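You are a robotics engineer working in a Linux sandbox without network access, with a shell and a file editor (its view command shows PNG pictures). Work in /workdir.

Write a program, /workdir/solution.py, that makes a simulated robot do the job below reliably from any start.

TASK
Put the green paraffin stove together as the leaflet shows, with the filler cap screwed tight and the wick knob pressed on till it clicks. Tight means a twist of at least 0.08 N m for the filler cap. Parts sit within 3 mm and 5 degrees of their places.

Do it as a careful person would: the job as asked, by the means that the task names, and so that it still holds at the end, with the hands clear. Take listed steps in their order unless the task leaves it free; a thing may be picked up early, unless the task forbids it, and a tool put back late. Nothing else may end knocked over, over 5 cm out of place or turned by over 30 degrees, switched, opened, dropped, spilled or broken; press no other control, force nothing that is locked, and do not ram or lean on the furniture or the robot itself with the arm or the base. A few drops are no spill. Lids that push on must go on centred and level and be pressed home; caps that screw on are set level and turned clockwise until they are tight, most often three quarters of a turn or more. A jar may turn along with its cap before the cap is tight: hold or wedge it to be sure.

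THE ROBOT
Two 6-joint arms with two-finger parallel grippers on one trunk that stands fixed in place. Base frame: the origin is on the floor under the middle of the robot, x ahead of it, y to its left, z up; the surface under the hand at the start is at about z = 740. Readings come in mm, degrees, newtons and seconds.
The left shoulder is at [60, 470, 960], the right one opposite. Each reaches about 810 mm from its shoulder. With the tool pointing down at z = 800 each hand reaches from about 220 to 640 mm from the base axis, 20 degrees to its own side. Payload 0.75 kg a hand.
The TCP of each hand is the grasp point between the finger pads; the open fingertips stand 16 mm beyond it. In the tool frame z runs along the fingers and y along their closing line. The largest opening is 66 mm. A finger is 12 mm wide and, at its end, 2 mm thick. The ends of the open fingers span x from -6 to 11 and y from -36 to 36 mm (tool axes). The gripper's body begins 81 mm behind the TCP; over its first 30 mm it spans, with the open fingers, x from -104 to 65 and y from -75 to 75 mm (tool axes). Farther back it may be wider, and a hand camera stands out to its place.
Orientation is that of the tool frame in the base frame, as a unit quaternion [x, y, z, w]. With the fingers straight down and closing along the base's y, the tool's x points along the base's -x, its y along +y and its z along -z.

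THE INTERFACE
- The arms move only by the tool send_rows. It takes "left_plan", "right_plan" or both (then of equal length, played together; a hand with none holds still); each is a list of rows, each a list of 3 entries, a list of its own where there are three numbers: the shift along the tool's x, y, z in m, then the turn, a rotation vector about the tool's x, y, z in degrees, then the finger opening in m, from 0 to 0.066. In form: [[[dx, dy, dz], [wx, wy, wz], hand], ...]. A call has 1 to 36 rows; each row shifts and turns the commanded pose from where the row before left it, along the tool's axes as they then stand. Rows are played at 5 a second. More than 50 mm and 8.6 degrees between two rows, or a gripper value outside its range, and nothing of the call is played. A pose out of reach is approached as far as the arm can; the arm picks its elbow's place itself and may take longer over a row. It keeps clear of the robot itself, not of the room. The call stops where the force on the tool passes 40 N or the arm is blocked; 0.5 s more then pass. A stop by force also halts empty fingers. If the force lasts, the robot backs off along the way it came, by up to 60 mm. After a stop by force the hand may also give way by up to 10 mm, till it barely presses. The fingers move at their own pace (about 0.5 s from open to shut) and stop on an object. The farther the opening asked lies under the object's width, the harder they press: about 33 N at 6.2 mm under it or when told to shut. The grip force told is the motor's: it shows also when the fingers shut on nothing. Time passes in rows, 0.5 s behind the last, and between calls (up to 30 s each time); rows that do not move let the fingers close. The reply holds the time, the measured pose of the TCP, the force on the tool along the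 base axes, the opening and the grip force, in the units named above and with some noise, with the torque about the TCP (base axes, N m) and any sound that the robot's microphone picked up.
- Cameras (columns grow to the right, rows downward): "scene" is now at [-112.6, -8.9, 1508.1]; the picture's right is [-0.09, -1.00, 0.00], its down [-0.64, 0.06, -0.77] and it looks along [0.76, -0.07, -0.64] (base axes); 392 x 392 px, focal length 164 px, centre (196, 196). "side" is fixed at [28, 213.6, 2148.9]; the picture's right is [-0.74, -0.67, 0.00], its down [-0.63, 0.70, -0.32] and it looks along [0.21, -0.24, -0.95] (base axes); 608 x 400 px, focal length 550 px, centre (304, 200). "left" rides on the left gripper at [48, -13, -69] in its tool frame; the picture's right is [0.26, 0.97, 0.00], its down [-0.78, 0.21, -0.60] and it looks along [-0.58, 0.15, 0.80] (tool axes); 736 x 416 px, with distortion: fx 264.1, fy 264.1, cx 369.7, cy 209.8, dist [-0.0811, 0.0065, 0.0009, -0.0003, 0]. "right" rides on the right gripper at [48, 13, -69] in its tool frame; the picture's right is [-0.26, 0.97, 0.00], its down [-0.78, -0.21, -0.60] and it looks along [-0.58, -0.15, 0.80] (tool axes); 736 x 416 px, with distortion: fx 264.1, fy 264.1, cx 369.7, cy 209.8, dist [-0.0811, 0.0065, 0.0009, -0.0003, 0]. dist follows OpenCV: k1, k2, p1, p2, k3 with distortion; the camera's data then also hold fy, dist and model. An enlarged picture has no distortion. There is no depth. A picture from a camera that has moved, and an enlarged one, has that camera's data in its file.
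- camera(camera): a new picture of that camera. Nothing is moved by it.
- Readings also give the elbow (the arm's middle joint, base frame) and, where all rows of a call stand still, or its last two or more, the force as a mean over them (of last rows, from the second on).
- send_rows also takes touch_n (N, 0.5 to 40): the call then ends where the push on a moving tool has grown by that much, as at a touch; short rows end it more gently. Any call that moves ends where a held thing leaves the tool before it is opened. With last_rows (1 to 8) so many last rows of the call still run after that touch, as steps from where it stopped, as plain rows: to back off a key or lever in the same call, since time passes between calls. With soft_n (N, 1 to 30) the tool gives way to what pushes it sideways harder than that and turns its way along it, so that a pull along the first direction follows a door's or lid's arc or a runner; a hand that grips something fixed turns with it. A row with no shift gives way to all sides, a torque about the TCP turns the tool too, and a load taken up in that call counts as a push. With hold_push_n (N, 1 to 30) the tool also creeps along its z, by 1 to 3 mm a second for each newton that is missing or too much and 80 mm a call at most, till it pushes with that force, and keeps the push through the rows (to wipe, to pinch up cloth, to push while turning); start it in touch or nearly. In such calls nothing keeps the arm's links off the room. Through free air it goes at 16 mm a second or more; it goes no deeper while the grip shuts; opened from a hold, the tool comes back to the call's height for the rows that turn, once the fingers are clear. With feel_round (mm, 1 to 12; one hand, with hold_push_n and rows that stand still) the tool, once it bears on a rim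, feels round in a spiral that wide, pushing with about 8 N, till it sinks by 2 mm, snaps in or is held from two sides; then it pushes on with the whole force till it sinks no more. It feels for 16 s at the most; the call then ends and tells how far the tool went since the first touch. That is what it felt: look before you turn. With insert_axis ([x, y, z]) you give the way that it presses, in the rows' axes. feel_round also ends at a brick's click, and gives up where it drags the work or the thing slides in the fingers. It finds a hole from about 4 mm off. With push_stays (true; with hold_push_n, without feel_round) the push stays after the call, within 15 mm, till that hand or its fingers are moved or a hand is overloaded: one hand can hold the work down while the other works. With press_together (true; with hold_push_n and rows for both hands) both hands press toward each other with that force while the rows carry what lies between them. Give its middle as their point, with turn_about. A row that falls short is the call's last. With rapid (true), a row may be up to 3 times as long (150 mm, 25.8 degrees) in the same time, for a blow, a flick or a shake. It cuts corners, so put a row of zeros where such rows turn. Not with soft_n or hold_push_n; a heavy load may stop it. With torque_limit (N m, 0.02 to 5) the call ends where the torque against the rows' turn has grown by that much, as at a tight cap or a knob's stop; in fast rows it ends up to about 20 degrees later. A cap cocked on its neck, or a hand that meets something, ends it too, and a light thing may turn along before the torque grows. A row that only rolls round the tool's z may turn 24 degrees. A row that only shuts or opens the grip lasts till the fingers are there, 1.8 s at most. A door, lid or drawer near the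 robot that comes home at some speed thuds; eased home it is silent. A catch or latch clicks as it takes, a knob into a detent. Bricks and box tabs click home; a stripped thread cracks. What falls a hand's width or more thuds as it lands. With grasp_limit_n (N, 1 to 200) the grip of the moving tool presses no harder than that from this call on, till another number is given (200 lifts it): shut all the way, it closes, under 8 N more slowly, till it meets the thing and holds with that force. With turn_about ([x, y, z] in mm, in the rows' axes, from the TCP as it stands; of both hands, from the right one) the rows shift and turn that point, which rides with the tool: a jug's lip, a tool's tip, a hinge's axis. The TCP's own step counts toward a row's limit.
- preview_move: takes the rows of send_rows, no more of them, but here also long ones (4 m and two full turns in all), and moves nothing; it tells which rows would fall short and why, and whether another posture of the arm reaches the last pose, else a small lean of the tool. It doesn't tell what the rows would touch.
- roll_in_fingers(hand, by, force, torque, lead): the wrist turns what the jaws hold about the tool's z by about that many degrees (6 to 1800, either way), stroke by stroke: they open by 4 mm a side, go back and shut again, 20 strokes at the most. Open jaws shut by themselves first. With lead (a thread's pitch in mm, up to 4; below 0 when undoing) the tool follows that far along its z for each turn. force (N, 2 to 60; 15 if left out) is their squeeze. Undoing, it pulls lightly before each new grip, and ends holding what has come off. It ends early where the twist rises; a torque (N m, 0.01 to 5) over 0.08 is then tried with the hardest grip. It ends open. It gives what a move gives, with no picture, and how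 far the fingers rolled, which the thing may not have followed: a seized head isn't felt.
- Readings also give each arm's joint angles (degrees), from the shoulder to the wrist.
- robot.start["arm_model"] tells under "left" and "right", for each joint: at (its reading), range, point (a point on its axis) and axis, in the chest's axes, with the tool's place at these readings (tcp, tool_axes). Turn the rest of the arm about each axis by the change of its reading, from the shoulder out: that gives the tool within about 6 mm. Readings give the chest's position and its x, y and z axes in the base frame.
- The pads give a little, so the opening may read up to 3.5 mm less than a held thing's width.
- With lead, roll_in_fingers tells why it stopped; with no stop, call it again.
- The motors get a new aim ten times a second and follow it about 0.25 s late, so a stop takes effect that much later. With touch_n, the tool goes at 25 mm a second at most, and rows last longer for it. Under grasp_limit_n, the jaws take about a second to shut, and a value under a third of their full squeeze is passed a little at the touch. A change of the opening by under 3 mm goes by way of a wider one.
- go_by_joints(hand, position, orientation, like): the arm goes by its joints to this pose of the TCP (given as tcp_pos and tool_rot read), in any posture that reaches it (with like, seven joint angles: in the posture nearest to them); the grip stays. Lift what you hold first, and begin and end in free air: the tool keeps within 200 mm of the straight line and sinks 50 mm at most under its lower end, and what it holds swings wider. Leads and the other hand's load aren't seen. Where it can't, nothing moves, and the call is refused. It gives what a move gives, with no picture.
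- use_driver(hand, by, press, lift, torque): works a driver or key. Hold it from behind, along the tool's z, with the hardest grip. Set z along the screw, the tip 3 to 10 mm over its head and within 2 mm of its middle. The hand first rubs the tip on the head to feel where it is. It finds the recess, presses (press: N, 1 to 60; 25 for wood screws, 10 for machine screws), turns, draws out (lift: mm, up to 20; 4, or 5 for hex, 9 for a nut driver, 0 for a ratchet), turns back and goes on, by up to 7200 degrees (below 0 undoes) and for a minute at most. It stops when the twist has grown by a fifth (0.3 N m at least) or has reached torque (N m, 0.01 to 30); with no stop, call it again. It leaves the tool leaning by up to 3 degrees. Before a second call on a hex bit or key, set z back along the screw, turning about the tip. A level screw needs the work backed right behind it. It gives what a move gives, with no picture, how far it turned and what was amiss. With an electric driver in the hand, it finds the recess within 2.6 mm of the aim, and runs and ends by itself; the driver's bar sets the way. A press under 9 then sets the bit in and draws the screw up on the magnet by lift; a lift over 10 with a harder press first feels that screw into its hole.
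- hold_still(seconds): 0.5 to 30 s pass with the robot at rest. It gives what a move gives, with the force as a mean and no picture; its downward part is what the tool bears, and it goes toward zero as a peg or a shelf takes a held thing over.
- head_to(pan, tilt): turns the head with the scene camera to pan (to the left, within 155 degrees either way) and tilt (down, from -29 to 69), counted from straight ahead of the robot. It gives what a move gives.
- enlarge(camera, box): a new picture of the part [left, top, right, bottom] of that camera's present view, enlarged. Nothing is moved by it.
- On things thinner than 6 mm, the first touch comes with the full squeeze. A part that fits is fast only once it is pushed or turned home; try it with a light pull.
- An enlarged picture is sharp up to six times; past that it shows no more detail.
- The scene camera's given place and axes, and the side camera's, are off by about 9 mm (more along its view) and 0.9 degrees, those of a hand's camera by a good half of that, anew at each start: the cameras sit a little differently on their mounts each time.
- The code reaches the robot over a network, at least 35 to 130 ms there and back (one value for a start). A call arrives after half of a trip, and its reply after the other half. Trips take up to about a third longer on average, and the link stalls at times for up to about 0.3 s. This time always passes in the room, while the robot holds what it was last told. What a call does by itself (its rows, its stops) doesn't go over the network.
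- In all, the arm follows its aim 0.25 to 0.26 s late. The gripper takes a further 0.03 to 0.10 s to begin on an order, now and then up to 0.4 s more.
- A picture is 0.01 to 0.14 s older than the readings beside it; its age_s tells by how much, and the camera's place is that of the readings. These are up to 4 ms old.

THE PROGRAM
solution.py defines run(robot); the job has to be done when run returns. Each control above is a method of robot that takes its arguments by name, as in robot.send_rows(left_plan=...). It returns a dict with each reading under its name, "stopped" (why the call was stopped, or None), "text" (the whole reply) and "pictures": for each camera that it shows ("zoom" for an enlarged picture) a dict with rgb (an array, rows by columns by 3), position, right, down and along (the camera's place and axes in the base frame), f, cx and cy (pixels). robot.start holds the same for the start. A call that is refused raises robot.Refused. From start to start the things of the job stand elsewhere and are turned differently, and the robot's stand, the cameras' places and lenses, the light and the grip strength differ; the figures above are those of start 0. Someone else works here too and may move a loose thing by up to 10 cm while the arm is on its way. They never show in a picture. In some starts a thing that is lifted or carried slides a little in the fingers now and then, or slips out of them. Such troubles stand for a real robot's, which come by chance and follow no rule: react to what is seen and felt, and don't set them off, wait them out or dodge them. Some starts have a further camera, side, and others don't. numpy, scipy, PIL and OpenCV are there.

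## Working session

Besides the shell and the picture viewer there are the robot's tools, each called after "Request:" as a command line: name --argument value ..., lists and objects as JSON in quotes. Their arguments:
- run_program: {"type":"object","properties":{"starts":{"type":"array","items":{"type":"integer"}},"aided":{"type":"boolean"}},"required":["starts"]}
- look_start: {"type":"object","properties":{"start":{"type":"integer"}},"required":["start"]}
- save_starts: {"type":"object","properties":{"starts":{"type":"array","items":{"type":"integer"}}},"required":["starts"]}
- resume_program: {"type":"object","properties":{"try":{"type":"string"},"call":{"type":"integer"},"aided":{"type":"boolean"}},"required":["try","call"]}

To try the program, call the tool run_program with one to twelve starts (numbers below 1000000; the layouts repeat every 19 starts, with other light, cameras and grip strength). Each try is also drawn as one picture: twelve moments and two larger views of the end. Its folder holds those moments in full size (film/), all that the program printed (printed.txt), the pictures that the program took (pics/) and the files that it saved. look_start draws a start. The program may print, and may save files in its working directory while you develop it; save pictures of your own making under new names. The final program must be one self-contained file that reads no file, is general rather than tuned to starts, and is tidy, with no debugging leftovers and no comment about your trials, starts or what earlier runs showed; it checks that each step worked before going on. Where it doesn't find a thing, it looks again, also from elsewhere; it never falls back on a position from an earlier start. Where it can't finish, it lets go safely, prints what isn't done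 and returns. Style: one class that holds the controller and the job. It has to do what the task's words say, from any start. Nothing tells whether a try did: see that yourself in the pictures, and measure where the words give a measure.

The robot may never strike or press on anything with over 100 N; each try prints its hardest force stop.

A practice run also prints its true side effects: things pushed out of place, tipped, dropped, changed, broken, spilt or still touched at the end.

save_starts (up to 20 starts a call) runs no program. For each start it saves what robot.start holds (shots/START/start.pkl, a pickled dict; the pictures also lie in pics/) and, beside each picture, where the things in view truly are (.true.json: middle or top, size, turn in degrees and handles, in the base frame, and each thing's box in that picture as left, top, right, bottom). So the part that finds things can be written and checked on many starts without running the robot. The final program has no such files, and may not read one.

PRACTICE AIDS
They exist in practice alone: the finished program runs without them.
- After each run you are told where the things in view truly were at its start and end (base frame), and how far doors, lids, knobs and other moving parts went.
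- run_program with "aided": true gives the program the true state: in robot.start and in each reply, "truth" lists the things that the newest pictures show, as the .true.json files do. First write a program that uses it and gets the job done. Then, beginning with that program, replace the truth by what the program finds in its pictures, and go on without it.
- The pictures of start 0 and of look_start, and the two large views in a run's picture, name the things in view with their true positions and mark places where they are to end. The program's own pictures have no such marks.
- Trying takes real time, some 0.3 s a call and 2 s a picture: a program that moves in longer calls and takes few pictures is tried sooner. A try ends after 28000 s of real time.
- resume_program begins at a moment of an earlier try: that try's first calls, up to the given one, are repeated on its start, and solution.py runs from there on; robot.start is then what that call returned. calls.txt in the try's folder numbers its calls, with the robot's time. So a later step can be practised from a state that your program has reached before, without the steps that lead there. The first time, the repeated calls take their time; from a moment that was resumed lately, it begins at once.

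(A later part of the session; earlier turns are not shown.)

```bash
cd /workdir; cat src/60_find.py src/62_locate.py src/70_handle.py
```

```text
    # ------------------------------------------------------------ finding the parts

    def look_at(self, target, size, earlier=(), without=None):
        """Takes a free hand to where it sees the target, from a side unlike the earlier views'."""
        columns, choices = self.ground(), []
        for arm in (arm for arm in self.arms if arm.held is None):
            toward = np.degrees(np.arctan2(*(target - arm.shoulder)[1::-1]))
            for roll in (0, -35, 35, -70, 70, -110, 110):
                for lean in range(-30, 31, 10):
                    R = turn(2, toward + roll) @ turn(1, -lean) @ TOOL_DOWN
                    for distance in 110 + 1.6 * size + np.array([0, 35, 70, 120, 180]):
                        T, sight = self.aim(arm, target, R, distance)
                        q = self.solve(arm, T, 3)
                        if q is None:
                            continue
                        alike = sum(max(0, 1 - angle_between(sight, target - view.pose[:3, 3]) / 45)
                                    for view in earlier)
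                        choices.append((abs(angle_between(sight, -UP) - 15) / 20 + distance / 120 + 5 * alike
                                        + abs(roll) / 200 + 0.8 * (arm is not self.active), arm, T, q))
        for _, arm, T, q in sorted(choices, key=lambda choice: choice[0]):
            eye = (T @ arm.mount)[:3, 3]
            hidden = any(self.behind_tubes(apply(inverse(S), [target]), apply(inverse(S), eye), shape.tubes)[0]
                         for shape, S in self.things(without)) if without is not None else False
            if not hidden and self.clearance(arm, T, columns) > TRAVEL_ROOM:
                self.travel(arm, q)
                if arm.opening < FULL_OPENING:
                    self.set_fingers(arm, FULL_OPENING)
                return arm
        raise Trouble("no hand can get a look at a place")

    def view_field(self, target, earlier):
        """A picture of the ground around a target, from a side not yet used for it."""
        arm = self.look_at(target, 105, [view for view in earlier if np.allclose(view.target, target, atol=30)])
        view = self.snap(arm, target + block((-105, 105), (-105, 105), (-25, 55)))
        view.target = target
        return view

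    def measure(self, part, view, guess, spread, reach=3.0):
        """Fits a part near a guessed pose; a poor fit is tried again a wall's thickness aside."""
        reaches = [r for r in (9, 6, 4, 3, 2, 1.3, 0.8, 0.5, 0.35) if r <= reach]
        shape, screens = part.kind.shape, self.things(part)
        fit = self.refine(shape, guess, view, guess, spread, reaches, screens)
        for _ in range(2):
            if not 0.22 < fit.support < 0.68:
                break
            other = max((self.refine(shape, fit.pose @ pose(p=shift), view, guess, spread, reaches[-4:], screens)
                         for shift in np.r_[1.9 * ring(5), [2.2 * UP, -2.2 * UP]]), key=lambda fit: fit.support)
            if other.support < fit.support + 0.02:
                break
            fit = other
        return fit

    def close_up(self, arm, part, margin=6):
        points = self.hull(part.kind)
        return self.snap(arm, apply(self.place_of(part), points + margin * unit(points - part.kind.shape.pivot)))

    def clear_view(self, view):
        """Mask of the pixels that the view's own fingers leave free."""
        if view.clear is None:
            u = np.dstack(np.meshgrid(*(np.arange(2, n, 4) for n in view.size)))
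            rays = np.dstack([(u - view.centre) / view.f, np.ones(u.shape[:2])])
            hidden = self.behind_fingers(view, apply(view.pose, 300 * rays.reshape(-1, 3)))
            hidden = cv2.dilate(hidden.reshape(u.shape[:2]).astype(np.float32), np.ones((3, 3)))
            view.clear = 1 - cv2.resize(hidden, tuple(int(n) for n in view.size))
        return view.clear

    def rim_match(self, view, radius, height, corner, shape, step):
        """For each place on a level plane: how well a circle there follows the picture's edges,
        and the share of that circle that the picture shows."""
        image, covered, points = self.ortho(view, view.image, height, corner, shape, step)
        covered = covered * self.sample(self.clear_view(view), self.pixels(view, points))
        slope = cv2.Sobel(image, -1, 0, 1) + 1j * cv2.Sobel(image, -1, 1, 0)
        grain = (slope ** 2).sum(2) / ((np.abs(slope) ** 2).sum(2) + (30 * step) ** 2) * covered
        half = int(radius / step) + 3
        x, y = step * np.mgrid[-half:half + 1, -half:half + 1]
        band = np.exp(-np.square((np.hypot(x, y) - radius) / step))
        circle = band / band.sum() * np.exp(2j * np.arctan2(y, x))
        blend = lambda a, b: cv2.filter2D(np.float32(a), -1, np.float32(b), borderType=cv2.BORDER_CONSTANT)
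        match = blend(grain.real, circle.real) + blend(grain.imag, circle.imag)
        return cv2.dilate(match, np.ones((3, 3))), blend(covered, np.abs(circle))

    def candidates(self, part, views, floor, middle, reach):
        """The likeliest free places, on a level floor around the middle, for a part to stand."""
        radius, height = part.kind.rim
        step = 1.0 if radius < 20 else 1.5
        corner = middle[:2] - reach - radius
        shape = tuple((2 * (reach + radius) / step).astype(int))
        total, weight = np.zeros(shape), np.full(shape, 0.35)
        for view in views:
            match, shown = self.rim_match(view, radius, floor + height, corner, shape, step)
            x, y = np.meshgrid(*(corner[k] + step * np.arange(shape[k]) - view.pose[k, 3] for k in (0, 1)),
                               indexing="ij")
            steep = 1 / (1 + (x ** 2 + y ** 2) / (view.pose[2, 3] - floor - height) ** 2) ** 2
            total, weight = total + steep * match, weight + steep * shown
        score = cv2.GaussianBlur(total / weight, (0, 0), 0.7)
        peaks = np.argwhere((score == cv2.dilate(score, np.ones((9, 9)))) & (score > 0.12))
        columns, places = self.columns(self.things(part)), []
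        for peak in sorted(peaks, key=lambda peak: -score[tuple(peak)]):
            place = np.r_[corner + step * peak, floor]
            if self.room(place + np.r_[radius * ring(12), [UP]] - 10 * UP, columns) > -4 and len(places) < 10:
                places.append((score[tuple(peak)], place))
        return places

    def confirm(self, part, views, T):
        """Fits a part near T in each view that shows it; the support is that of all of them."""
        fits = [self.measure(part, view, T, [2.5, 2.5, 0.6, 0.3, 0.3, 4], 3) for view in views]
        agreed = sum(fit.support * fit.count for fit in fits) / (sum(fit.count for fit in fits) + 10)
        return Record(pose=max(fits, key=lambda fit: fit.support ** 2 * fit.count).pose, support=agreed)

    def turn_of_holes(self, views, place):
        """The turn of the pot support at which its three holes show the wood beneath."""
        total = np.zeros(360)
        for view in views:
            u = self.pixels(view, place + SOCKET_CIRCLE * ring(360) + UP)
            warmth = self.sample(view.image, u[None])[0] @ [1, 0, -1]
            spot = warmth - np.maximum(np.roll(warmth, 7), np.roll(warmth, -7))
            total += np.maximum(spot, 0) * self.inside(view, u)
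        return (total + np.roll(total, 1) + np.roll(total, -1)).reshape(3, 120).sum(0).argmax()

    def locate(self, part, views):
        """Gives a part the pose at which the views show it standing, if they do."""
        middle, reach = apply(self.board, [20, 0, 0]), np.array([200.0, 400.0])
        best = 0.87
        places = self.candidates(part, views, self.tank[2, 3], middle, reach)
        if part.goal is not None:
            places += [(0.35, apply(self.tank @ part.goal, UP * rise)) for rise in (-6, -3, 0, 3, part.kind.entry)]
        for match, place in places:
            if match + 0.8 > best:
                yaw = self.turn_of_holes(views, place) if part.kind is SUPPORT else 0
                fit = self.confirm(part, views, pose(turn(2, yaw), place))
                if fit.support > 0.44 and match + fit.support > best:
                    best, part.pose = match + fit.support, fit.pose

    def find_parts(self):
        """Looks for the missing parts: around their last places, then all over the board."""
        fields = [apply(self.board, field) for field in FIELDS]
        views = []
        for attempt in range(5):
            missing = sorted((part for part in self.parts if part.pose is None), key=lambda part: -part.kind.rim[0])
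            if not missing:
                return
            near = [part.last for part in missing if part.last is not None and attempt < 2]
            for target in near or (fields[::-1] if self.active is self.arms[0] else fields):
                views.append(self.view_field(target, views))
            for part in missing:
                self.locate(part, views)
                if part.kind is POST and part.pose is not None and part.last is None:
                    self.holders.append(part.pose)
        missing = [part.kind.name for part in self.parts if part.pose is None]
        if missing:
            raise Trouble("not to be found: " + ", ".join(missing))

    def lose(self, part):
        """Notes that a part isn't where it was thought to be."""
        part.last = np.r_[self.place_of(part)[:2, 3], self.tank[2, 3] + 25]
        part.pose = None

    # -------------------------------------------------------------- picking up

    def opening_at(self, kind, T, columns):
        """The opening that leaves most room, to the part and to its neighbours, at this pose."""
        def room(gap):
            return min(gap / 2, self.room(apply(T, self.finger_points(kind.width + gap)), columns))
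        return kind.width + max(np.linspace(kind.gap, min(kind.gap, NARROW_GAP), 5), key=room)

    def resight(self, arm, part, spread, reach):
        """Measures a standing part afresh, from where the hand is."""
        fit = self.measure(part, self.close_up(arm, part, 6 + reach), part.pose, spread, reach)
        if fit.support < 0.4 or fit.count < 25:
            self.lose(part)
            raise Trouble("the %s is no longer where it was seen" % part.kind.name)
        part.pose = fit.pose

    def seize(self, part, way):
        """Comes down on a part, looking again on the way, and shuts the fingers on it."""
        arm, kind = way.arm, part.kind
        hold = self.grasp(way.hold, way.heading, way.lean)
        over = max(t.high for t in kind.shape.tubes) - way.hold[2] + 8
        columns = self.obstacles()
        start = self.reach(arm, part.pose @ hold @ pose(p=(0, 0, -20 * (way.lean > 5))))
        for rise in over + (15 if way.lean > 5 else 35) + np.arange(0, 100, 15):
            hover = self.raised(arm, start, rise)[-1]
            if self.clearance(arm, self.tool(arm, hover), columns) > 15:
                break
        self.travel(arm, hover)
        self.resight(arm, part, [3, 3, 1.2, 0.6, 0.6, 3], 4)
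        T = part.pose @ hold
        self.set_fingers(arm, self.opening_at(kind, T, self.obstacles(part)))
        self.glide(arm, lifted(T, over + 4), 20)
        self.settle(arm, lifted(T, over), within=1.5, heights=(-4, 6))
        self.glide(arm, lifted(T, 4), 7)
        self.resight(arm, part, [1.2, 1.2, 1, 0.4, 0.4, 1], 2)
        self.settle(arm, part.pose @ hold)
        arm.grip = inverse(self.tool(arm)) @ part.pose
        arm.grip[1, 3] -= apply(arm.grip, turn(2, way.heading) @ way.hold)[1]
        self.set_fingers(arm, 0, grasp_limit_n=200)
        arm.held, arm.match, self.clicked = part, 0.9, False
        self.check_width(arm)

    def pick(self, part, way):
        self.seize(part, way)
        self.glide(way.arm, lifted(self.tool(way.arm), self.way_out(part, part.pose)), 9)
        self.check_grip(way.arm)

    def grips(self, arm):
        """Whether the fingers stand as far apart as the held part is wide."""
        return -5 < self.reply[arm.name + "_gripper_width"] - arm.held.kind.width < 3 \
            and self.reply[arm.name + "_gripper_width"] > 1.2

    def check_width(self, arm):
        if not self.grips(arm):
            raise Trouble("the %s isn't in the fingers" % arm.held.kind.name)

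    def measure_held(self, part, view, grip, expected):
        """Fits a held part; if it matches worse than expected, also as if it had slid."""
        spread, screens = [1, 1, 1.5, 2, 2, 1], self.things(part)
        first = self.measure(part, view, view.tool @ grip, spread, 3)
        if first.support > expected - 0.06:
            return first
        rough = [self.refine(part.kind.shape, T, view, T, spread, (3, 2, 1.3, 0.8, 0.5), screens)
                 for T in view.tool @ SLIDES @ grip]
        others = [self.measure(part, view, fit.pose, spread, 1.3)
                  for fit in sorted(rough, key=lambda fit: -fit.support)[:3]]
        return max([first] + others, key=lambda fit: fit.support - 0.03 * (fit is not first)
                   - 0.01 * min(np.linalg.norm((fit.pose - first.pose)[:3, 3]), 11))

    def check_grip(self, arm):
        """Measures how the held part lies in the fingers."""
        self.check_width(arm)
        view = self.close_up(arm, arm.held, 12)
        fit = self.measure_held(arm.held, view, arm.grip, arm.match)
        if fit.support < 0.35:
            raise Trouble("the %s isn't to be seen in the fingers" % arm.held.kind.name)
        arm.grip, arm.match = inverse(view.tool) @ fit.pose, max(fit.support, 0.6)

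    # ------------------------------------------------------------ putting down

    def move_tank(self, T):
        """Notes a new pose of the tank, and of what is fitted to it."""
        for part in self.parts:
            if part.seated and part.pose is not None:
                part.pose = T @ inverse(self.tank) @ part.pose
        self.tank = T

    def see_tank(self, arm):
        """The tank's pose as this hand sees it from here, or as last seen if it is hidden."""
        view = self.snap(arm, apply(self.tank, np.r_[ring(12) * 108 + UP * 52, ring(12) * 85 + UP * 90]))
        screens = self.things(TANK_SHAPE)
        fit = self.refine(TANK_SHAPE, self.tank, view, self.tank, [1.5, 1.5, 0.8, 0.2, 0.2, 1.2],
                          (4, 3, 2, 1.2, 0.7, 0.5), screens)
        if fit.count < 60:
            return self.tank
        if fit.support < 0.5:
            starts = [self.tank @ pose(turn(2, yaw)) for yaw in range(-24, 25, 6)]
            found = max((self.refine(TANK_SHAPE, T, view, T, [8, 8, 0.8, 0.2, 0.2, 4],
                                     (9, 6, 4, 3, 2, 1.2, 0.7, 0.5), screens) for T in starts),
                        key=lambda fit: fit.support)
            if found.support < 0.6:
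                return self.tank
            self.move_tank(found.pose)
            return found.pose
        x, y, _, _, _, yaw = difference(self.tank, fit.pose)
        self.move_tank(self.tank @ pose(turn(2, yaw), (x / 2, y / 2, 0)))
        return fit.pose

    def carry(self, arm, place):
        """Brings the held part over a place; returns the turn about its axis that suits the arm."""
        part = arm.held
        rise, columns = self.way_out(part, place), self.obstacles(part)
        turns = [pose(turn(2, a)) for a in range(0, 360, 120 if part.kind is SUPPORT else 6)]
        costs = [self.strain(arm, part.kind, place @ spin @ inverse(arm.grip), rise, columns, 3) for spin in turns]
        if min(costs) == np.inf:
            raise Trouble("the %s can't be set down as it is held" % part.kind.name)
        if part.kind is CAP:
            costs = [cost + arm.side * self.reach(arm, place @ spin @ inverse(arm.grip))[5] / 10
                     if cost < np.inf else cost for cost, spin in zip(costs, turns)]
        spin = turns[np.argmin(costs)]
        over = self.reach(arm, lifted(place @ spin @ inverse(arm.grip), rise))
        self.travel(arm, self.raised(arm, over, 10)[-1])
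        self.check_grip(arm)
        return spin

    def sink(self, arm, T, push=2.5):
        """Lowers the tool to T and a little against it, or against what stops it before."""
        start, last = self.tool(arm), self.joints(arm)
        height = above = first = self.miss(arm, T, arm.grip[:3, 3])[1]
        while height > -push and above - height < push + 1:
            height = max(height - 4.5, -push)
            goal = self.reach(arm, lifted(start, height - first))
            self.turn_joints(arm, goal - last, 2)
            last, above = goal, self.miss(arm, T, arm.grip[:3, 3])[1]

    def bear_down(self, arm, force):
        """Adds so much to the held part's push straight down, by bending the soft joints."""
        J = self.jacobian(arm, self.joints(arm), arm.grip[:3, 3])
        self.turn_joints(arm, np.degrees(-force * J[2]) / 1000 / JOINT_STIFFNESS, 3)

    def enter(self, arm, T):
        """Eases the held part into the mouth of its guide; False if it stands on the rim."""
        foot, entry = arm.grip[:3, 3], arm.held.kind.entry
        self.settle(arm, lifted(T, entry + 2.2), foot, 0.4, (-1.6, 1.2))
        for _ in range(4):
            above = self.miss(arm, T, foot)[1]
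            if above < entry - 2:
                return True
            self.step_to(arm, lifted(T, above - 1.8), foot)
        return self.miss(arm, T, foot)[1] < entry - 2

    def drive_home(self, arm, place):
        """Pushes the held part down its guide, the knob till it clicks; False if it sticks."""
        part = arm.held
        self.sink(arm, place @ inverse(arm.grip))
        for push in range(5 if part.kind is KNOB else 3):
            if push:
                self.bear_down(arm, 3.5)
            if part.kind is KNOB and self.clicked:
                return True
            self.check_grip(arm)
            down = self.place_of(part)[2, 3] - place[2, 3] < 2.6
            if down and part.kind is not KNOB:
                break
        return down

    def see_seat(self, arm, seat):
        """Where the held part is to go, by a new picture."""
        place = self.see_tank(arm) @ seat
        if arm.held.kind is SPREADER:
            sleeve = next(part for part in self.parts if part.kind is NARROW)
            fit = self.measure(sleeve, self.close_up(arm, sleeve), sleeve.pose, [1.2, 1.2, 0.8, 0.3, 0.3, 1], 2)
            if fit.support > 0.4:
                place[:2, 3] = apply(fit.pose, UP * NARROW.rim[1])[:2]
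        return place

    def insert(self, arm, seat):
        """Lowers the held part onto a seat of the tank, trying a little aside if it won't go in."""
        entry, arm.held.goal = arm.held.kind.entry, seat
        seat = seat @ self.carry(arm, self.tank @ seat)
        T = self.see_seat(arm, seat) @ inverse(arm.grip)
        if self.miss(arm, T)[1] > entry + 35:
            self.glide(arm, lifted(T, entry + 14), 14, arm.grip[:3, 3])
            self.check_grip(arm)
            T = self.see_seat(arm, seat) @ inverse(arm.grip)
        for shift in np.r_[np.zeros((2, 3)), 0.9 * ring(4), 1.8 * ring(4, 45)]:
            T = pose(p=shift) @ T
            self.glide(arm, lifted(T, entry + 8), 14, arm.grip[:3, 3])
            self.step_to(arm, lifted(T, entry + 4), arm.grip[:3, 3])
            if self.enter(arm, T) and self.drive_home(arm, T @ arm.grip):
                return
            self.relax(arm)
            self.glide(arm, lifted(self.tool(arm), entry + 10 - self.miss(arm, T, arm.grip[:3, 3])[1]), 9)
            self.check_grip(arm)
            T = self.see_seat(arm, seat) @ inverse(arm.grip)
        raise Trouble("the %s won't go in" % arm.held.kind.name)

    def set_down(self, arm, spot):
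        T = spot @ self.carry(arm, spot) @ inverse(arm.grip)
        self.glide(arm, lifted(T, 8), 14, arm.grip[:3, 3])
        self.step_to(arm, lifted(T, 3), arm.grip[:3, 3])
        self.sink(arm, T)
        self.let_go(arm)

    def relax(self, arm):
        """Takes the push off the joints, so that the hand stays put when it opens."""
        q = self.joints(arm)
        forward, width = self.lags(arm, q)
        arm.slack = np.full(6, 0.5)
        self.play(arm, [q - forward - width / 2], rest=0)

    def release(self, arm):
        part, T = arm.held, self.tool(arm)
        part.pose = T @ arm.grip
        self.relax(arm)
        self.set_fingers(arm, self.opening_at(part.kind, T, self.obstacles(part)))
        arm.held = None

    def let_go(self, arm):
        """Opens the fingers and lifts them off the part."""
        part, T = arm.held, self.tool(arm)
        self.release(arm)
        top = part.pose[2, 3] + max(t.high for t in part.kind.shape.tubes)
        self.glide(arm, lifted(T, top + 10 - apply(T, PAD)[2]), 8)
        self.follow(arm, self.raised(arm, self.joints(arm), 30))
        self.set_fingers(arm, FULL_OPENING)
```

```bash
cd /workdir; cat src/80_job.py src/90_run.py; for f in dev/dev_tail.py dev/e6.py dev/mk.sh dev/mock.py dev/chk_find.py dev/pre.py dev/res.py dev/lg.sh; do echo "#### $f"; cat $f; done
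```

```text
    # ---------------------------------------------------------- screwing the cap on

    def roll_room(self, arm, direction):
        """How far the hand can roll clockwise (1) or back (-1)."""
        return JOINT_HIGH[5] - 3 - direction * arm.side * self.joints(arm)[5]

    def roll(self, arm, angle, pace, **options):
        """Rolls the hand clockwise; returns the twist against that, in N m."""
        self.turn_joints(arm, np.r_[np.zeros(5), arm.side * angle], int(abs(angle) / pace) + 1, **options)
        return self.reply[arm.name + "_ft_torque"][2]

    def stroke(self, arm):
        """Turns the held cap as far as the wrist goes; True if it got tight on the way."""
        for _ in range(12):
            if self.roll_room(arm, 1) < 8:
                break
            try:
                resists = self.roll(arm, min(self.roll_room(arm, 1), 56), 8.1, torque_limit=0.1) > 0.09
            except Trouble:
                resists = True
            if resists and self.grips(arm):
                twists = [self.roll(arm, 1, 0.6) for _ in range(5)]
                if np.mean(twists[1:]) > CAP_TWIST + ROLL_FRICTION:
                    return True
            if not self.grips(arm):
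                break
        return False

    def regrip(self, arm):
        """Opens, rolls back, and takes the cap anew on the hand's own axis."""
        cap, axis = arm.held, UP * (PAD[2] + CAP.holds[0][2])
        self.release(arm)
        height = np.clip(cap.pose[2, 3] - self.tank[2, 3], CAP_HOME, CAP.seat)
        cap.pose = self.tank @ pose(p=(*NECK, height))
        self.roll(arm, -self.roll_room(arm, -1), 22)
        self.resight(arm, cap, [2.5, 2.5, 3, 0.5, 0.5, 1], 4)
        R = self.tool(arm)[:3, :3]
        R = swing(R[:, 2], -UP) @ R
        self.settle(arm, pose(R, cap.pose[:3, 3] - R @ axis), axis, 1.0, (-1, 1.5))
        arm.grip, arm.held = inverse(self.tool(arm)) @ cap.pose, cap

    def screw_on(self, arm):
        """Turns the held cap clockwise till it is tight and all the way down."""
        cap = arm.held
        for _ in range(8):
            askew = np.hypot(*arm.grip[:2, 3]) > 2 or angle_between(arm.grip[:3, 2], -UP) > 3
            if askew or self.roll_room(arm, 1) < 60 or not self.grips(arm):
                self.regrip(arm)
            self.set_fingers(arm, 0, grasp_limit_n=CAP_GRIP)
            self.bear_down(arm, 3)
            if self.stroke(arm):
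                self.check_grip(arm)
                if apply(inverse(self.tank), self.place_of(cap)[:3, 3])[2] < CAP_HOME + 2.2:
                    return
                self.roll(arm, -self.roll_room(arm, -1), 10)
        raise Trouble("the filler cap doesn't screw down")

    # --------------------------------------------------------------------- the job

    def fetch(self, kind, seat):
        """Takes a part of this kind in the hand that can seat it, by way of the board if need be."""
        for _ in range(4):
            plan = min((self.plan(part, self.tank @ seat) for part in self.parts
                        if part.kind is kind and not part.seated), key=lambda plan: plan.cost)
            if plan.way is None:
                break
            self.pick(plan.part, plan.way)
            if plan.spot is None:
                return
            self.set_down(plan.way.arm, plan.spot)
            plan.part.relays += 1
        raise Trouble("no arm can take the %s to its place" % kind.name)

    def on_thread(self, part):
        """Whether this is the cap, on its neck and too low to be lifted off."""
        x, y, z = apply(inverse(self.tank), self.place_of(part)[:3, 3])
        return part.kind is CAP and np.hypot(x - NECK[0], y - NECK[1]) < 6 and 55 < z < CAP.seat - 1

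    def inspect(self, arm, part, seat):
        """Checks in new pictures that a part which was let go sits in its place."""
        self.resight(arm, part, [3, 3, 3, 2, 2, 3], 4)
        place, middle = self.see_tank(arm) @ seat, UP * part.kind.rim[1] / 2
        if (np.linalg.norm(apply(part.pose, middle) - apply(place, middle)) > 2.7
                or angle_between(part.pose[:3, 2], place[:3, 2]) > 3.5):
            raise Trouble("the %s doesn't sit right" % part.kind.name)

    def fit(self, kind, seat):
        """One try at a step of the leaflet, from whatever state the last one left."""
        self.find_parts()
        cap = self.parts[0]
        if kind is CAP and self.on_thread(cap):
            ways = self.options(cap, cap.pose, 20).values()
            self.seize(cap, min(ways, key=lambda way: (way.lean, way.cost)))
        else:
            if self.active.held is None:
                self.fetch(kind, seat)
            self.insert(self.active, seat)
        arm, part = self.active, self.active.held
        if kind is CAP:
            self.screw_on(arm)
        part.seated = kind in FASTENED
        self.let_go(arm)
        if kind not in FASTENED:
            self.inspect(arm, part, seat)
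        part.seated = True

    def back_off(self, keep):
        """After a mishap: frees the hand upward; a part still in it is kept or stood on the board."""
        arm, part = self.active, self.active.held
        self.anchor(arm)
        if part is not None and not self.grips(arm):
            self.lose(part)
            arm.held = None
        elif part is not None and (part.seated or self.on_thread(part) or part.kind is KNOB and self.clicked):
            part.seated |= part.kind is KNOB
            self.release(arm)
        if arm.held is None:
            self.set_fingers(arm, max(arm.opening, self.reply[arm.name + "_gripper_width"] + 8))
        self.glide(arm, self.tool(arm, ([self.joints(arm)] + self.raised(arm, self.joints(arm), 40))[-1]), 10)
        if arm.held is not None and not keep:
            self.set_down(arm, self.free_spots(part)[0])

    def mount(self, step):
        """Does a step of the leaflet, recovering from mishaps; False if it can't be done."""
        kind, at = STEPS[step]
        for attempt in range(6):
            try:
                self.fit(kind, pose(p=(*at, kind.seat)))
            except Trouble as trouble:
                print("%s: %s" % (kind.name, trouble))
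                self.recover(keep=attempt % 2 == 0)
            if sum(part.seated for part in self.parts) > step:
                return True
        return False

    def recover(self, keep):
        for _ in range(3):
            try:
                return self.back_off(keep)
            except Trouble as trouble:
                print("backing off: %s" % trouble)

    def assemble(self):
        done = 0
        try:
            for arm in self.arms:
                self.anchor(arm)
                self.follow(arm, self.sweep(arm, [self.joints(arm), PARKED]))
            self.find_tank()
            self.calibrate()
            while done < len(STEPS) and self.mount(done):
                done += 1
            self.travel(self.active, PARKED)
        except (Trouble, self.robot.Refused) as trouble:
            print(trouble)
        if done < len(STEPS):
            print("Not fitted: " + ", ".join(kind.name for kind, _ in STEPS[done:]))
        else:
            print("The stove is assembled.")


def run(robot):
    StoveAssembler(robot).assemble()
#### dev/dev_tail.py

# ---- development aids
import pickle, time, traceback, base64, os
np.set_printoptions(precision=2, suppress=True, linewidth=170)
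KINDS=dict(CAP=CAP,KNOB=KNOB,NARROW=NARROW,WIDE=WIDE,SPREADER=SPREADER,SHIELD=SHIELD,POST=POST,SUPPORT=SUPPORT)
TRUE={'filler cap':CAP,'wick knob':KNOB,'narrow burner sleeve':NARROW,'wide burner sleeve':WIDE,'flame spreader':SPREADER,'heat shield':SHIELD,'stove post':POST,'pot support':SUPPORT}
class Counted:
    def __init__(s,robot,n=0): s.r=robot; s.calls=n; s.start=dict(robot.start); s.Refused=robot.Refused
    def __getattr__(s,k):
        def f(**a):
            r=getattr(s.r,k)(**a); s.calls+=1
            extra=[l for l in r['text'].split('\n') if l.strip() and not l.startswith(('left','right','time_s','chest','head pan','stops so far'))]
            keys=[x for x in r if not x.startswith(('left','right','stops so far','time_s','chest','head pan','stopped','text','pictures','truth'))]
            if (extra or keys) and k not in('enlarge','camera') and hasattr(s,'logf'): print('[%d] SAID'%s.calls,k,[l[:130] for l in extra],file=s.logf,flush=True)
            return r
        return f
class DevBase(StoveAssembler):
    def __init__(s, robot, state=None):
        s.views=[]; s.k=0; s.truth=robot.start.get('truth'); s.trace=[]; s.logf=open('log.txt','w'); print('wall',time.strftime('%X'),file=s.logf); s.t0=time.time(); s.marks={}
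        robot=Counted(robot,CALL if state else 0); robot.logf=s.logf
        if state:
            robot.start=dict(robot.hold_still(seconds=0.5),arm_model=state['arm_model'],pictures=state['pictures'])
        super().__init__(robot)
        if state: s.restore(state)
    def log(s,*a):
        print('[%d %.0f]'%(s.robot.calls,s.reply['time_s']),*a,file=s.logf,flush=True)
    def state(s):
        st={k:v for k,v in s.__dict__.items() if k in('tank','model','rough_tank','surveyed','holders')}
        st['arms']=[{k:v for k,v in a.__dict__.items() if k not in('lens','held')} for a in s.arms]
        st['held']=[None if a.held is None else [p is a.held for p in s.parts].index(True) for a in s.arms]
        st['parts']=[{k:v for k,v in p.__dict__.items() if k!='kind'} for p in s.parts]
        st['active']=None if s.active is None else int(s.active is s.arms[1])
        st['arm_model']=s.robot.start['arm_model']
        st['pictures']={k:dict(v,rgb=np.zeros(v['rgb'].shape[:2]+(0,),'u1')) for k,v in s.robot.start['pictures'].items()}
        return st
    def restore(s,st):
        for k in('tank','model','rough_tank','surveyed','holders'):
            if k in st: setattr(s,k,st[k])
        for p,d in zip(s.parts,st['parts']): p.__dict__.update(d)
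        if not s.holders: s.holders=[p.pose for p in s.parts if p.kind is POST and p.pose is not None]
        for a,d,h in zip(s.arms,st['arms'],st['held']): a.__dict__.update(d); a.held=None if h is None else s.parts[h]
        s.active=None if st['active'] is None else s.arms[st['active']]
    def mark(s,name):
        s.marks[name]=(s.robot.calls,pickle.loads(pickle.dumps(s.state()))); pickle.dump(s.marks,open('marks.pkl','wb')); s.log('MARK',name,'real %.0f'%(time.time()-s.t0))
    def snap(s, arm, points=None):
        v=super().snap(arm, points); v.n=s.robot.calls; v.raw=np.clip(v.image+.5,0,255).astype('u1'); s.views.append(dict(image=v.raw,f=v.f,centre=v.centre,pose=v.pose,tool=v.tool,q=v.q,arm=arm.name,opening=v.opening,n=v.n,tag=None,fits=[])); v.rec=s.views[-1]; return v
    def play(s,arm,commands,rest=1,**o):
        r=None; super().play(arm,commands,rest,**o); R=s.reply
        s.trace.append(dict(n=s.robot.calls,t=R['time_s'],arm=arm.name,cmd=arm.command,q=s.joints(arm),tool=s.tool(arm),F=R[arm.name+'_force'],M=R[arm.name+'_ft_torque'],w=R[arm.name+'_gripper_width'],g=R[arm.name+'_grasp_force'],rows=len(commands)))
        return r
    def step_to(s,arm,T,point=PAD,*a,**k):
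        super().step_to(arm,T,point,*a,**k); t=s.trace[-1]; t['goal']=T; t['point']=point; t['miss']=apply(s.tool(arm),point)-apply(T,point)
        if getattr(s,'verbose',0): s.log('  step miss',t['miss'],'lag',t['q']-t['cmd'])
    def sink(s,arm,T,*a,**k):
        foot=arm.grip[:3,3]; m0=apply(s.tool(arm),foot)-apply(T,foot); r=super().sink(arm,T,*a,**k)
        s.log('SINK from',m0,'to',apply(s.tool(arm),foot)-apply(T,foot),'F',s.reply[arm.name+'_force']); return r
    def measure(s,part,v,prior,spread,reach=3.0):
        s.inner=1; fit=super().measure(part,v,prior,spread,reach); s.inner=0; return s.draw(fit,part.kind.shape,v,prior,spread,reach,s.things(part))
    def refine(s,shape,T,v,prior,spread,reaches,screens=()):
        fit=super().refine(shape,T,v,prior,spread,reaches,screens)
        return fit if getattr(s,'inner',0) else s.draw(fit,shape,v,prior,spread,reaches,screens)
    def confirm(s,*a):
        d=getattr(s,'drawing',0); s.drawing=0; r=super().confirm(*a); s.drawing=d; return r
    def draw(s,fit,shape,v,prior,spread,reaches,screens):
        if getattr(s,'drawing',0):
            name=next((k for k,x in KINDS.items() if x.shape is shape),'TANK' if shape is TANK_SHAPE else 'other')
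            pv=pose(p=shape.pivot); d=difference(prior@pv,fit.pose@pv)
            s.log('fit',name,'pic',v.n,'sup %.2f/%d'%(fit.support,fit.count),'d',d,'tilt %.1f'%angle_between(fit.pose[:3,2],UP))
            v.rec['fits'].append(dict(name=name,prior=prior,pose=fit.pose,spread=spread,reaches=reaches,screens=[(next((k for k,x in KINDS.items() if x.shape is sh),'TANK'),S) for sh,S in screens]))
            im=v.raw.copy(); p,_=s.outline(shape,fit.pose,v,screens)
            for u in s.pixels(v,p,fit.pose): cv2.circle(im,tuple(int(x*16) for x in u),16,(255,0,255),-1,cv2.LINE_AA,4)
            cv2.putText(im,'%d %s %.2f'%(v.n,name,fit.support),(4,30),0,0.6,(255,255,0)); cv2.imwrite('o%04d_%s.jpg'%(v.n,name),im[...,::-1])
        return fit
    def dump(s):
        keep=[dict(v,image=cv2.imencode('.png',v['image'])[1]) for v in s.views if v['tag'] or v['fits']]
        pickle.dump(dict(views=keep,tank=s.tank,model=getattr(s,'model',None),mounts={a.name:a.mount for a in s.arms},trace=s.trace,truth=s.truth),open('dump.pkl','wb'))
    def setup(s):
        for a in s.arms:
            s.anchor(a); s.follow(a,s.sweep(a,[s.joints(a),PARKED]))
        s.find_tank(); s.calibrate(); s.log('cal',s.tank[:3,3],np.linalg.norm(s.misfits(s.model),axis=1)); s.log(s.model[4:].reshape(2,18))
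    def from_truth(s):
        tk=next(t for t in s.truth if t['name']=='stove tank'); off=s.tank[:3,3]-[*tk['centre'][:2],752]
        for t in s.truth:
            if t['name'] in TRUE:
                p=next(p for p in s.parts if p.kind is TRUE[t['name']] and p.pose is None)
                p.pose=pose(turn(2,t['yaw']+(90 if p.kind is SUPPORT else 0)),np.r_[t['centre'][:2],752]+off)
        s.surveyed=True
    def pick(s,part,way):
        s.log('PICK',part.kind.name,way.arm.name,way.hold,way.lean,way.heading,'at',part.pose[:3,3]); super().pick(part,way); a=way.arm
        s.log('picked width',s.reply[a.name+'_gripper_width'],s.reply[a.name+'_grasp_force'],'grip',a.grip[:3,3]); s.mark('held%d'%s.step)
    def set_down(s,arm,spot): s.log('RELAY',spot[:3,3]); super().set_down(arm,spot)
    def view_field(s,*a):
        v=super().view_field(*a); v.rec['tag']=('survey',); return v
    def locate(s,part,views):
        super().locate(part,views); s.log('LOCATE',part.kind.name,None if part.pose is None else part.pose[:3,3])
    def bear_down(s,arm,force,point):
        super().bear_down(arm,force,point); s.log('  bear',force,'point',apply(inverse(s.tank)@s.tool(arm),point),'F',s.reply[arm.name+'_force'])
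    def preset(s,st):
        for a in s.arms:
            s.anchor(a); s.follow(a,s.sweep(a,[s.joints(a),PARKED]))
        s.rough_tank,s.model=st['rough_tank'],st['model']; s.set_model(s.model); s.active=s.arms[1]
        for p,d in zip(s.parts,st['parts']): p.pose=d['pose']
        s.holders=[p.pose for p in s.parts if p.kind is POST and p.pose is not None]
    def enter(s,arm,T):
        r=super().enter(arm,T); s.log('ENTER',r,apply(s.tool(arm),arm.grip[:3,3])-apply(T,arm.grip[:3,3]),'tilt %.1f'%angle_between((s.tool(arm)@arm.grip)[:3,2],UP)); return r
def rolltext(R): return [l for l in R['text'].split('\n') if not l.startswith(('left_','right_','chest','head'))]
#### dev/e6.py
def run(robot):
    key=np.array([v for a in('left','right') for v in robot.start['pictures'][a]['position']])
    n=next((n for n,p in PRESETS.items() if np.abs(key-p['key']).max()<0.5),None)
    s=DevBase(robot); s.log('preset',n)
    steps,s.GRIP,s.LIMIT={0:([0,1,5],16,0.1),12:([0,1,2],22,0.15),3:([2,3,4,5],0,0),9:([6,7,8,9],0,0)}.get(n,(range(10),16,0.1))
    try:
        if n is None: s.setup(); s.mark('cal')
        else: s.preset(PRESETS[n])
        s.find_parts(); s.mark('survey')
        s.drawing=1; s.verbose=1
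        for s.step in steps:
            s.mark('part%d'%s.step)
            try: s.mount(*STEPS[s.step])
            except Trouble as t: print('FAILED',t); s.log('FAILED',t)
    except Exception: print(traceback.format_exc()[-700:]); s.log(traceback.format_exc())
    s.dump()
#### dev/mk.sh
#!/bin/bash
cd /workdir; cat src/[0-8]*.py dev/dev_tail.py "$@" > solution.py; python3 -c "import ast;ast.parse(open('solution.py').read())"
#### dev/mock.py
# kinematic dry run of the job on the 19 layouts: no physics, no pictures
import sys,pickle,json,glob,time,traceback
exec(open('/workdir/dev/ld.py').read())
class FakeRobot:
    Refused=ZeroDivisionError
    def __init__(s,start): s.start=start
class Mock(StoveAssembler):
    def __init__(s,n):
        st=pickle.load(open('/workdir/shots/%d/start.pkl'%n,'rb')); s.q={}; super().__init__(FakeRobot(st)); s.reply=dict(st,text='click'); s.t=0; s.calls=0; s.pics=0; s.notes=[]
        tr={}
        for f in glob.glob('/workdir/shots/%d/pics/*.true.json'%n):
            d=json.load(open(f))
            for t in (d if isinstance(d,list) else d['things']): tr[t['name'],tuple(t['centre'])]=t
        tk=next(t for t in tr.values() if t['name']=='stove tank'); s.tank=pose(p=[*tk['centre'][:2],752])
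        for t in tr.values():
            if t['name'] in TRUE and TRUE[t['name']] is not POST:
                p=next(p for p in s.parts if p.kind is TRUE[t['name']]); p.pose=pose(turn(2,t['yaw']+(90 if p.kind is SUPPORT else 0)),[*t['centre'][:2],752])
        for p,x in zip([p for p in s.parts if p.kind is POST],(-95,-40,15)): p.pose=s.tank@pose(p=(x,-315,0)); s.holders.append(p.pose)
        for p in s.parts:
            if p.pose is None: p.pose=s.free_spots(p)[-1]; s.notes.append('invented '+p.kind.name)
        for a in s.arms: s.q[a.name]=PARKED.copy(); a.command=PARKED.copy()
        s.active=s.arms[0]; s.turned=0
    def joints(s,arm): return s.q[arm.name] if arm.name in s.q else super().joints(arm)
    def lags(s,arm,q): return np.zeros(6),np.zeros(6)
    def play(s,arm,commands,rest=1,**o):
        P=[s.forward(arm,q) for q in [arm.command]+list(commands)]
        rows=sum(int(max(np.linalg.norm(d[:3])/48,np.linalg.norm(d[3:])/(8.4 if d[:5].any() else 23)))+1 for d in (difference(A,B).round(7) for A,B in zip(P,P[1:])))+rest
        s.t+=0.2*rows+0.6; s.calls+=1
        if len(commands): arm.command=commands[-1]; s.q[arm.name]=commands[-1].copy()
        s.reply.update({arm.name+'_gripper_width':max(arm.opening,s.width-1 if hasattr(s,'width') else 0),arm.name+'_ft_torque':0,arm.name+'_force':0,arm.name+'_grasp_force':0})
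    def anchor(s,arm): pass
    def snap(s,arm,points=None): s.pics+=1; s.t+=0.3; return Record(tool=s.tool(arm),pose=s.tool(arm)@arm.mount,arm=arm)
    def measure(s,part,view,guess,spread,reach=3): return Record(pose=guess,support=0.7,count=100)
    def refine(s,shape,T,*a,**k): return Record(pose=T,support=0.7,count=100)
    def sink(s,arm,T,push=0): return super().sink(arm,T,0.01)
    def bear_down(s,arm,f,p): s.t+=1.2
    GRIP=LIMIT=1
    def roll(s,arm,angle,rows,*a,**k):
        super().roll(arm,angle,rows,*a,**k); s.turned+=max(angle,0); return 0.3*(s.turned>500)
    def pick(s,part,way):
        s.width=part.kind.width; s.notes.append('%s:%s%d/%.0f'%(part.kind.name.split()[-1][:4] if 'sleeve' not in part.kind.name else part.kind.name[:4],way.arm.name[0],way.lean,way.cost)); super().pick(part,way)
    def set_down(s,arm,spot): s.notes[-1]+='*'; super().set_down(arm,spot)
    def log(s,*a):
        if a[0] in('TROUBLE','FAILED'): s.notes.append('!!'+str(a[1]))
    def mark(s,*a): pass
if __name__=='__main__':
  import io,contextlib
  for n in [int(a) for a in sys.argv[1:]] or range(19):
    t0=time.time(); s=Mock(n)
    with contextlib.redirect_stdout(io.StringIO()):
        for s.step,(kind,at) in enumerate(STEPS):
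            try: s.mount(kind,at)
            except Trouble as t: s.notes.append('FAILED '+str(t))
    print(n,s.tank[:2,3],'%.0fs %dcalls %dpics cpu%.0f'%(s.t,s.calls,s.pics,time.time()-t0),' '.join(s.notes),flush=True)
#### dev/chk_find.py
exec(open('dev/ld.py').read())
import time
def cand(self,*a):
    r=StoveAssembler.candidates(self,*a); self.c=r; self.f=[]; return r
def conf(self,*a):
    r=StoveAssembler.confirm(self,*a); self.f.append(r); return r
S.__class__=type('X',(StoveAssembler,),dict(candidates=cand,confirm=conf))
for run in sys.argv[1:]:
    d,vs=load(run); t0=time.time()
    sv=[v for v in vs if v.tag][:9]
    S.tank=d['tank']; S.arms=[]; S.holders=[]; S.parts=[Record(kind=k,pose=None) for k in (SUPPORT,SHIELD,WIDE,SPREADER,NARROW,CAP,KNOB,POST,POST,POST)]
    tk=next(t for t in d['truth'] if t['name']=='stove tank'); off=S.tank[:3,3]-[*tk['centre'][:2],752]; o=[]
    for part in S.parts:
        k=part.kind; S.locate(part,sv)
        tr=[np.array(t['centre'][:2])+off[:2] for t in d['truth'] if TRUE.get(t['name']) is k] or [np.zeros(2)]
        r=[(m,f.support,min(np.linalg.norm(f.pose[:2,3]-x) for x in tr)) for (m,_),f in zip(S.c,S.f)]
        good=[x for x in r if x[2]<8]; bad=[x for x in r if x[2]>=8]
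        o.append('%s %s|%s%s'%(k.name[:6],'%.2f+%.2f'%max(good,key=lambda x:x[0]+x[1])[:2] if good else '-','%.2f+%.2f'%max(bad,key=lambda x:x[0]+x[1])[:2] if bad else '-','' if part.pose is not None else ' MISSED'))
    print(run,'%.0fs'%(time.time()-t0),'; '.join(o),flush=True)
#### dev/pre.py
# collects calibrated states of earlier runs, keyed by the start's tcp readings, into tmp/presets.py
import pickle,glob,base64,zlib,re
out={}
for f in sorted(glob.glob('/workdir/runs/0[1-9]*/marks.pkl')):
    m=pickle.load(open(f,'rb')); n=int(re.search(r'start(\d+)',f)[1])
    st=(m.get('survey') or m.get('cal') or (0,None))[1]
    if st is None or 'model' not in st or len(st['model'])!=40: continue
    if n in out and 'survey' not in m: continue
    key=tuple(round(v,1) for a in('left','right') for v in st['pictures'][a]['position'])
    out[n]=dict(key=key,rough_tank=st['rough_tank'],model=st['model'],parts=[dict(pose=p['pose']) for p in st['parts']]); print(n,f,key,sum(p['pose'] is not None for p in st['parts']))
open('/workdir/tmp/presets.py','w').write("import zlib\nPRESETS=pickle.loads(zlib.decompress(base64.b64decode(%r)))\n"%base64.b64encode(zlib.compress(pickle.dumps(out))))
#### dev/res.py
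# usage: res.py run mark exp.py  -> builds solution.py with the state embedded, prints the call number
import sys,pickle,base64,subprocess,zlib
run,mark,exp=sys.argv[1:4]
n,st=pickle.load(open('/workdir/runs/%s/marks.pkl'%run,'rb'))[mark]; n-=run.startswith('010')
open('/workdir/tmp/state.py','w').write("import zlib\nSTATE=pickle.loads(zlib.decompress(base64.b64decode(%r)))\nMARK=%r; CALL=%d\n"%(base64.b64encode(zlib.compress(pickle.dumps(st))),mark,n))
subprocess.run(['/workdir/dev/mk.sh','tmp/state.py',exp]); print('call',n)
#### dev/lg.sh
#!/bin/bash
# usage: lg.sh run [from] [to]
grep -v "step miss" /workdir/runs/$1/log.txt | grep -v "TEXT.*" | sed -n "/${2:-wall}/,/${3:-NEVER}/p" | cut -c1-170
```

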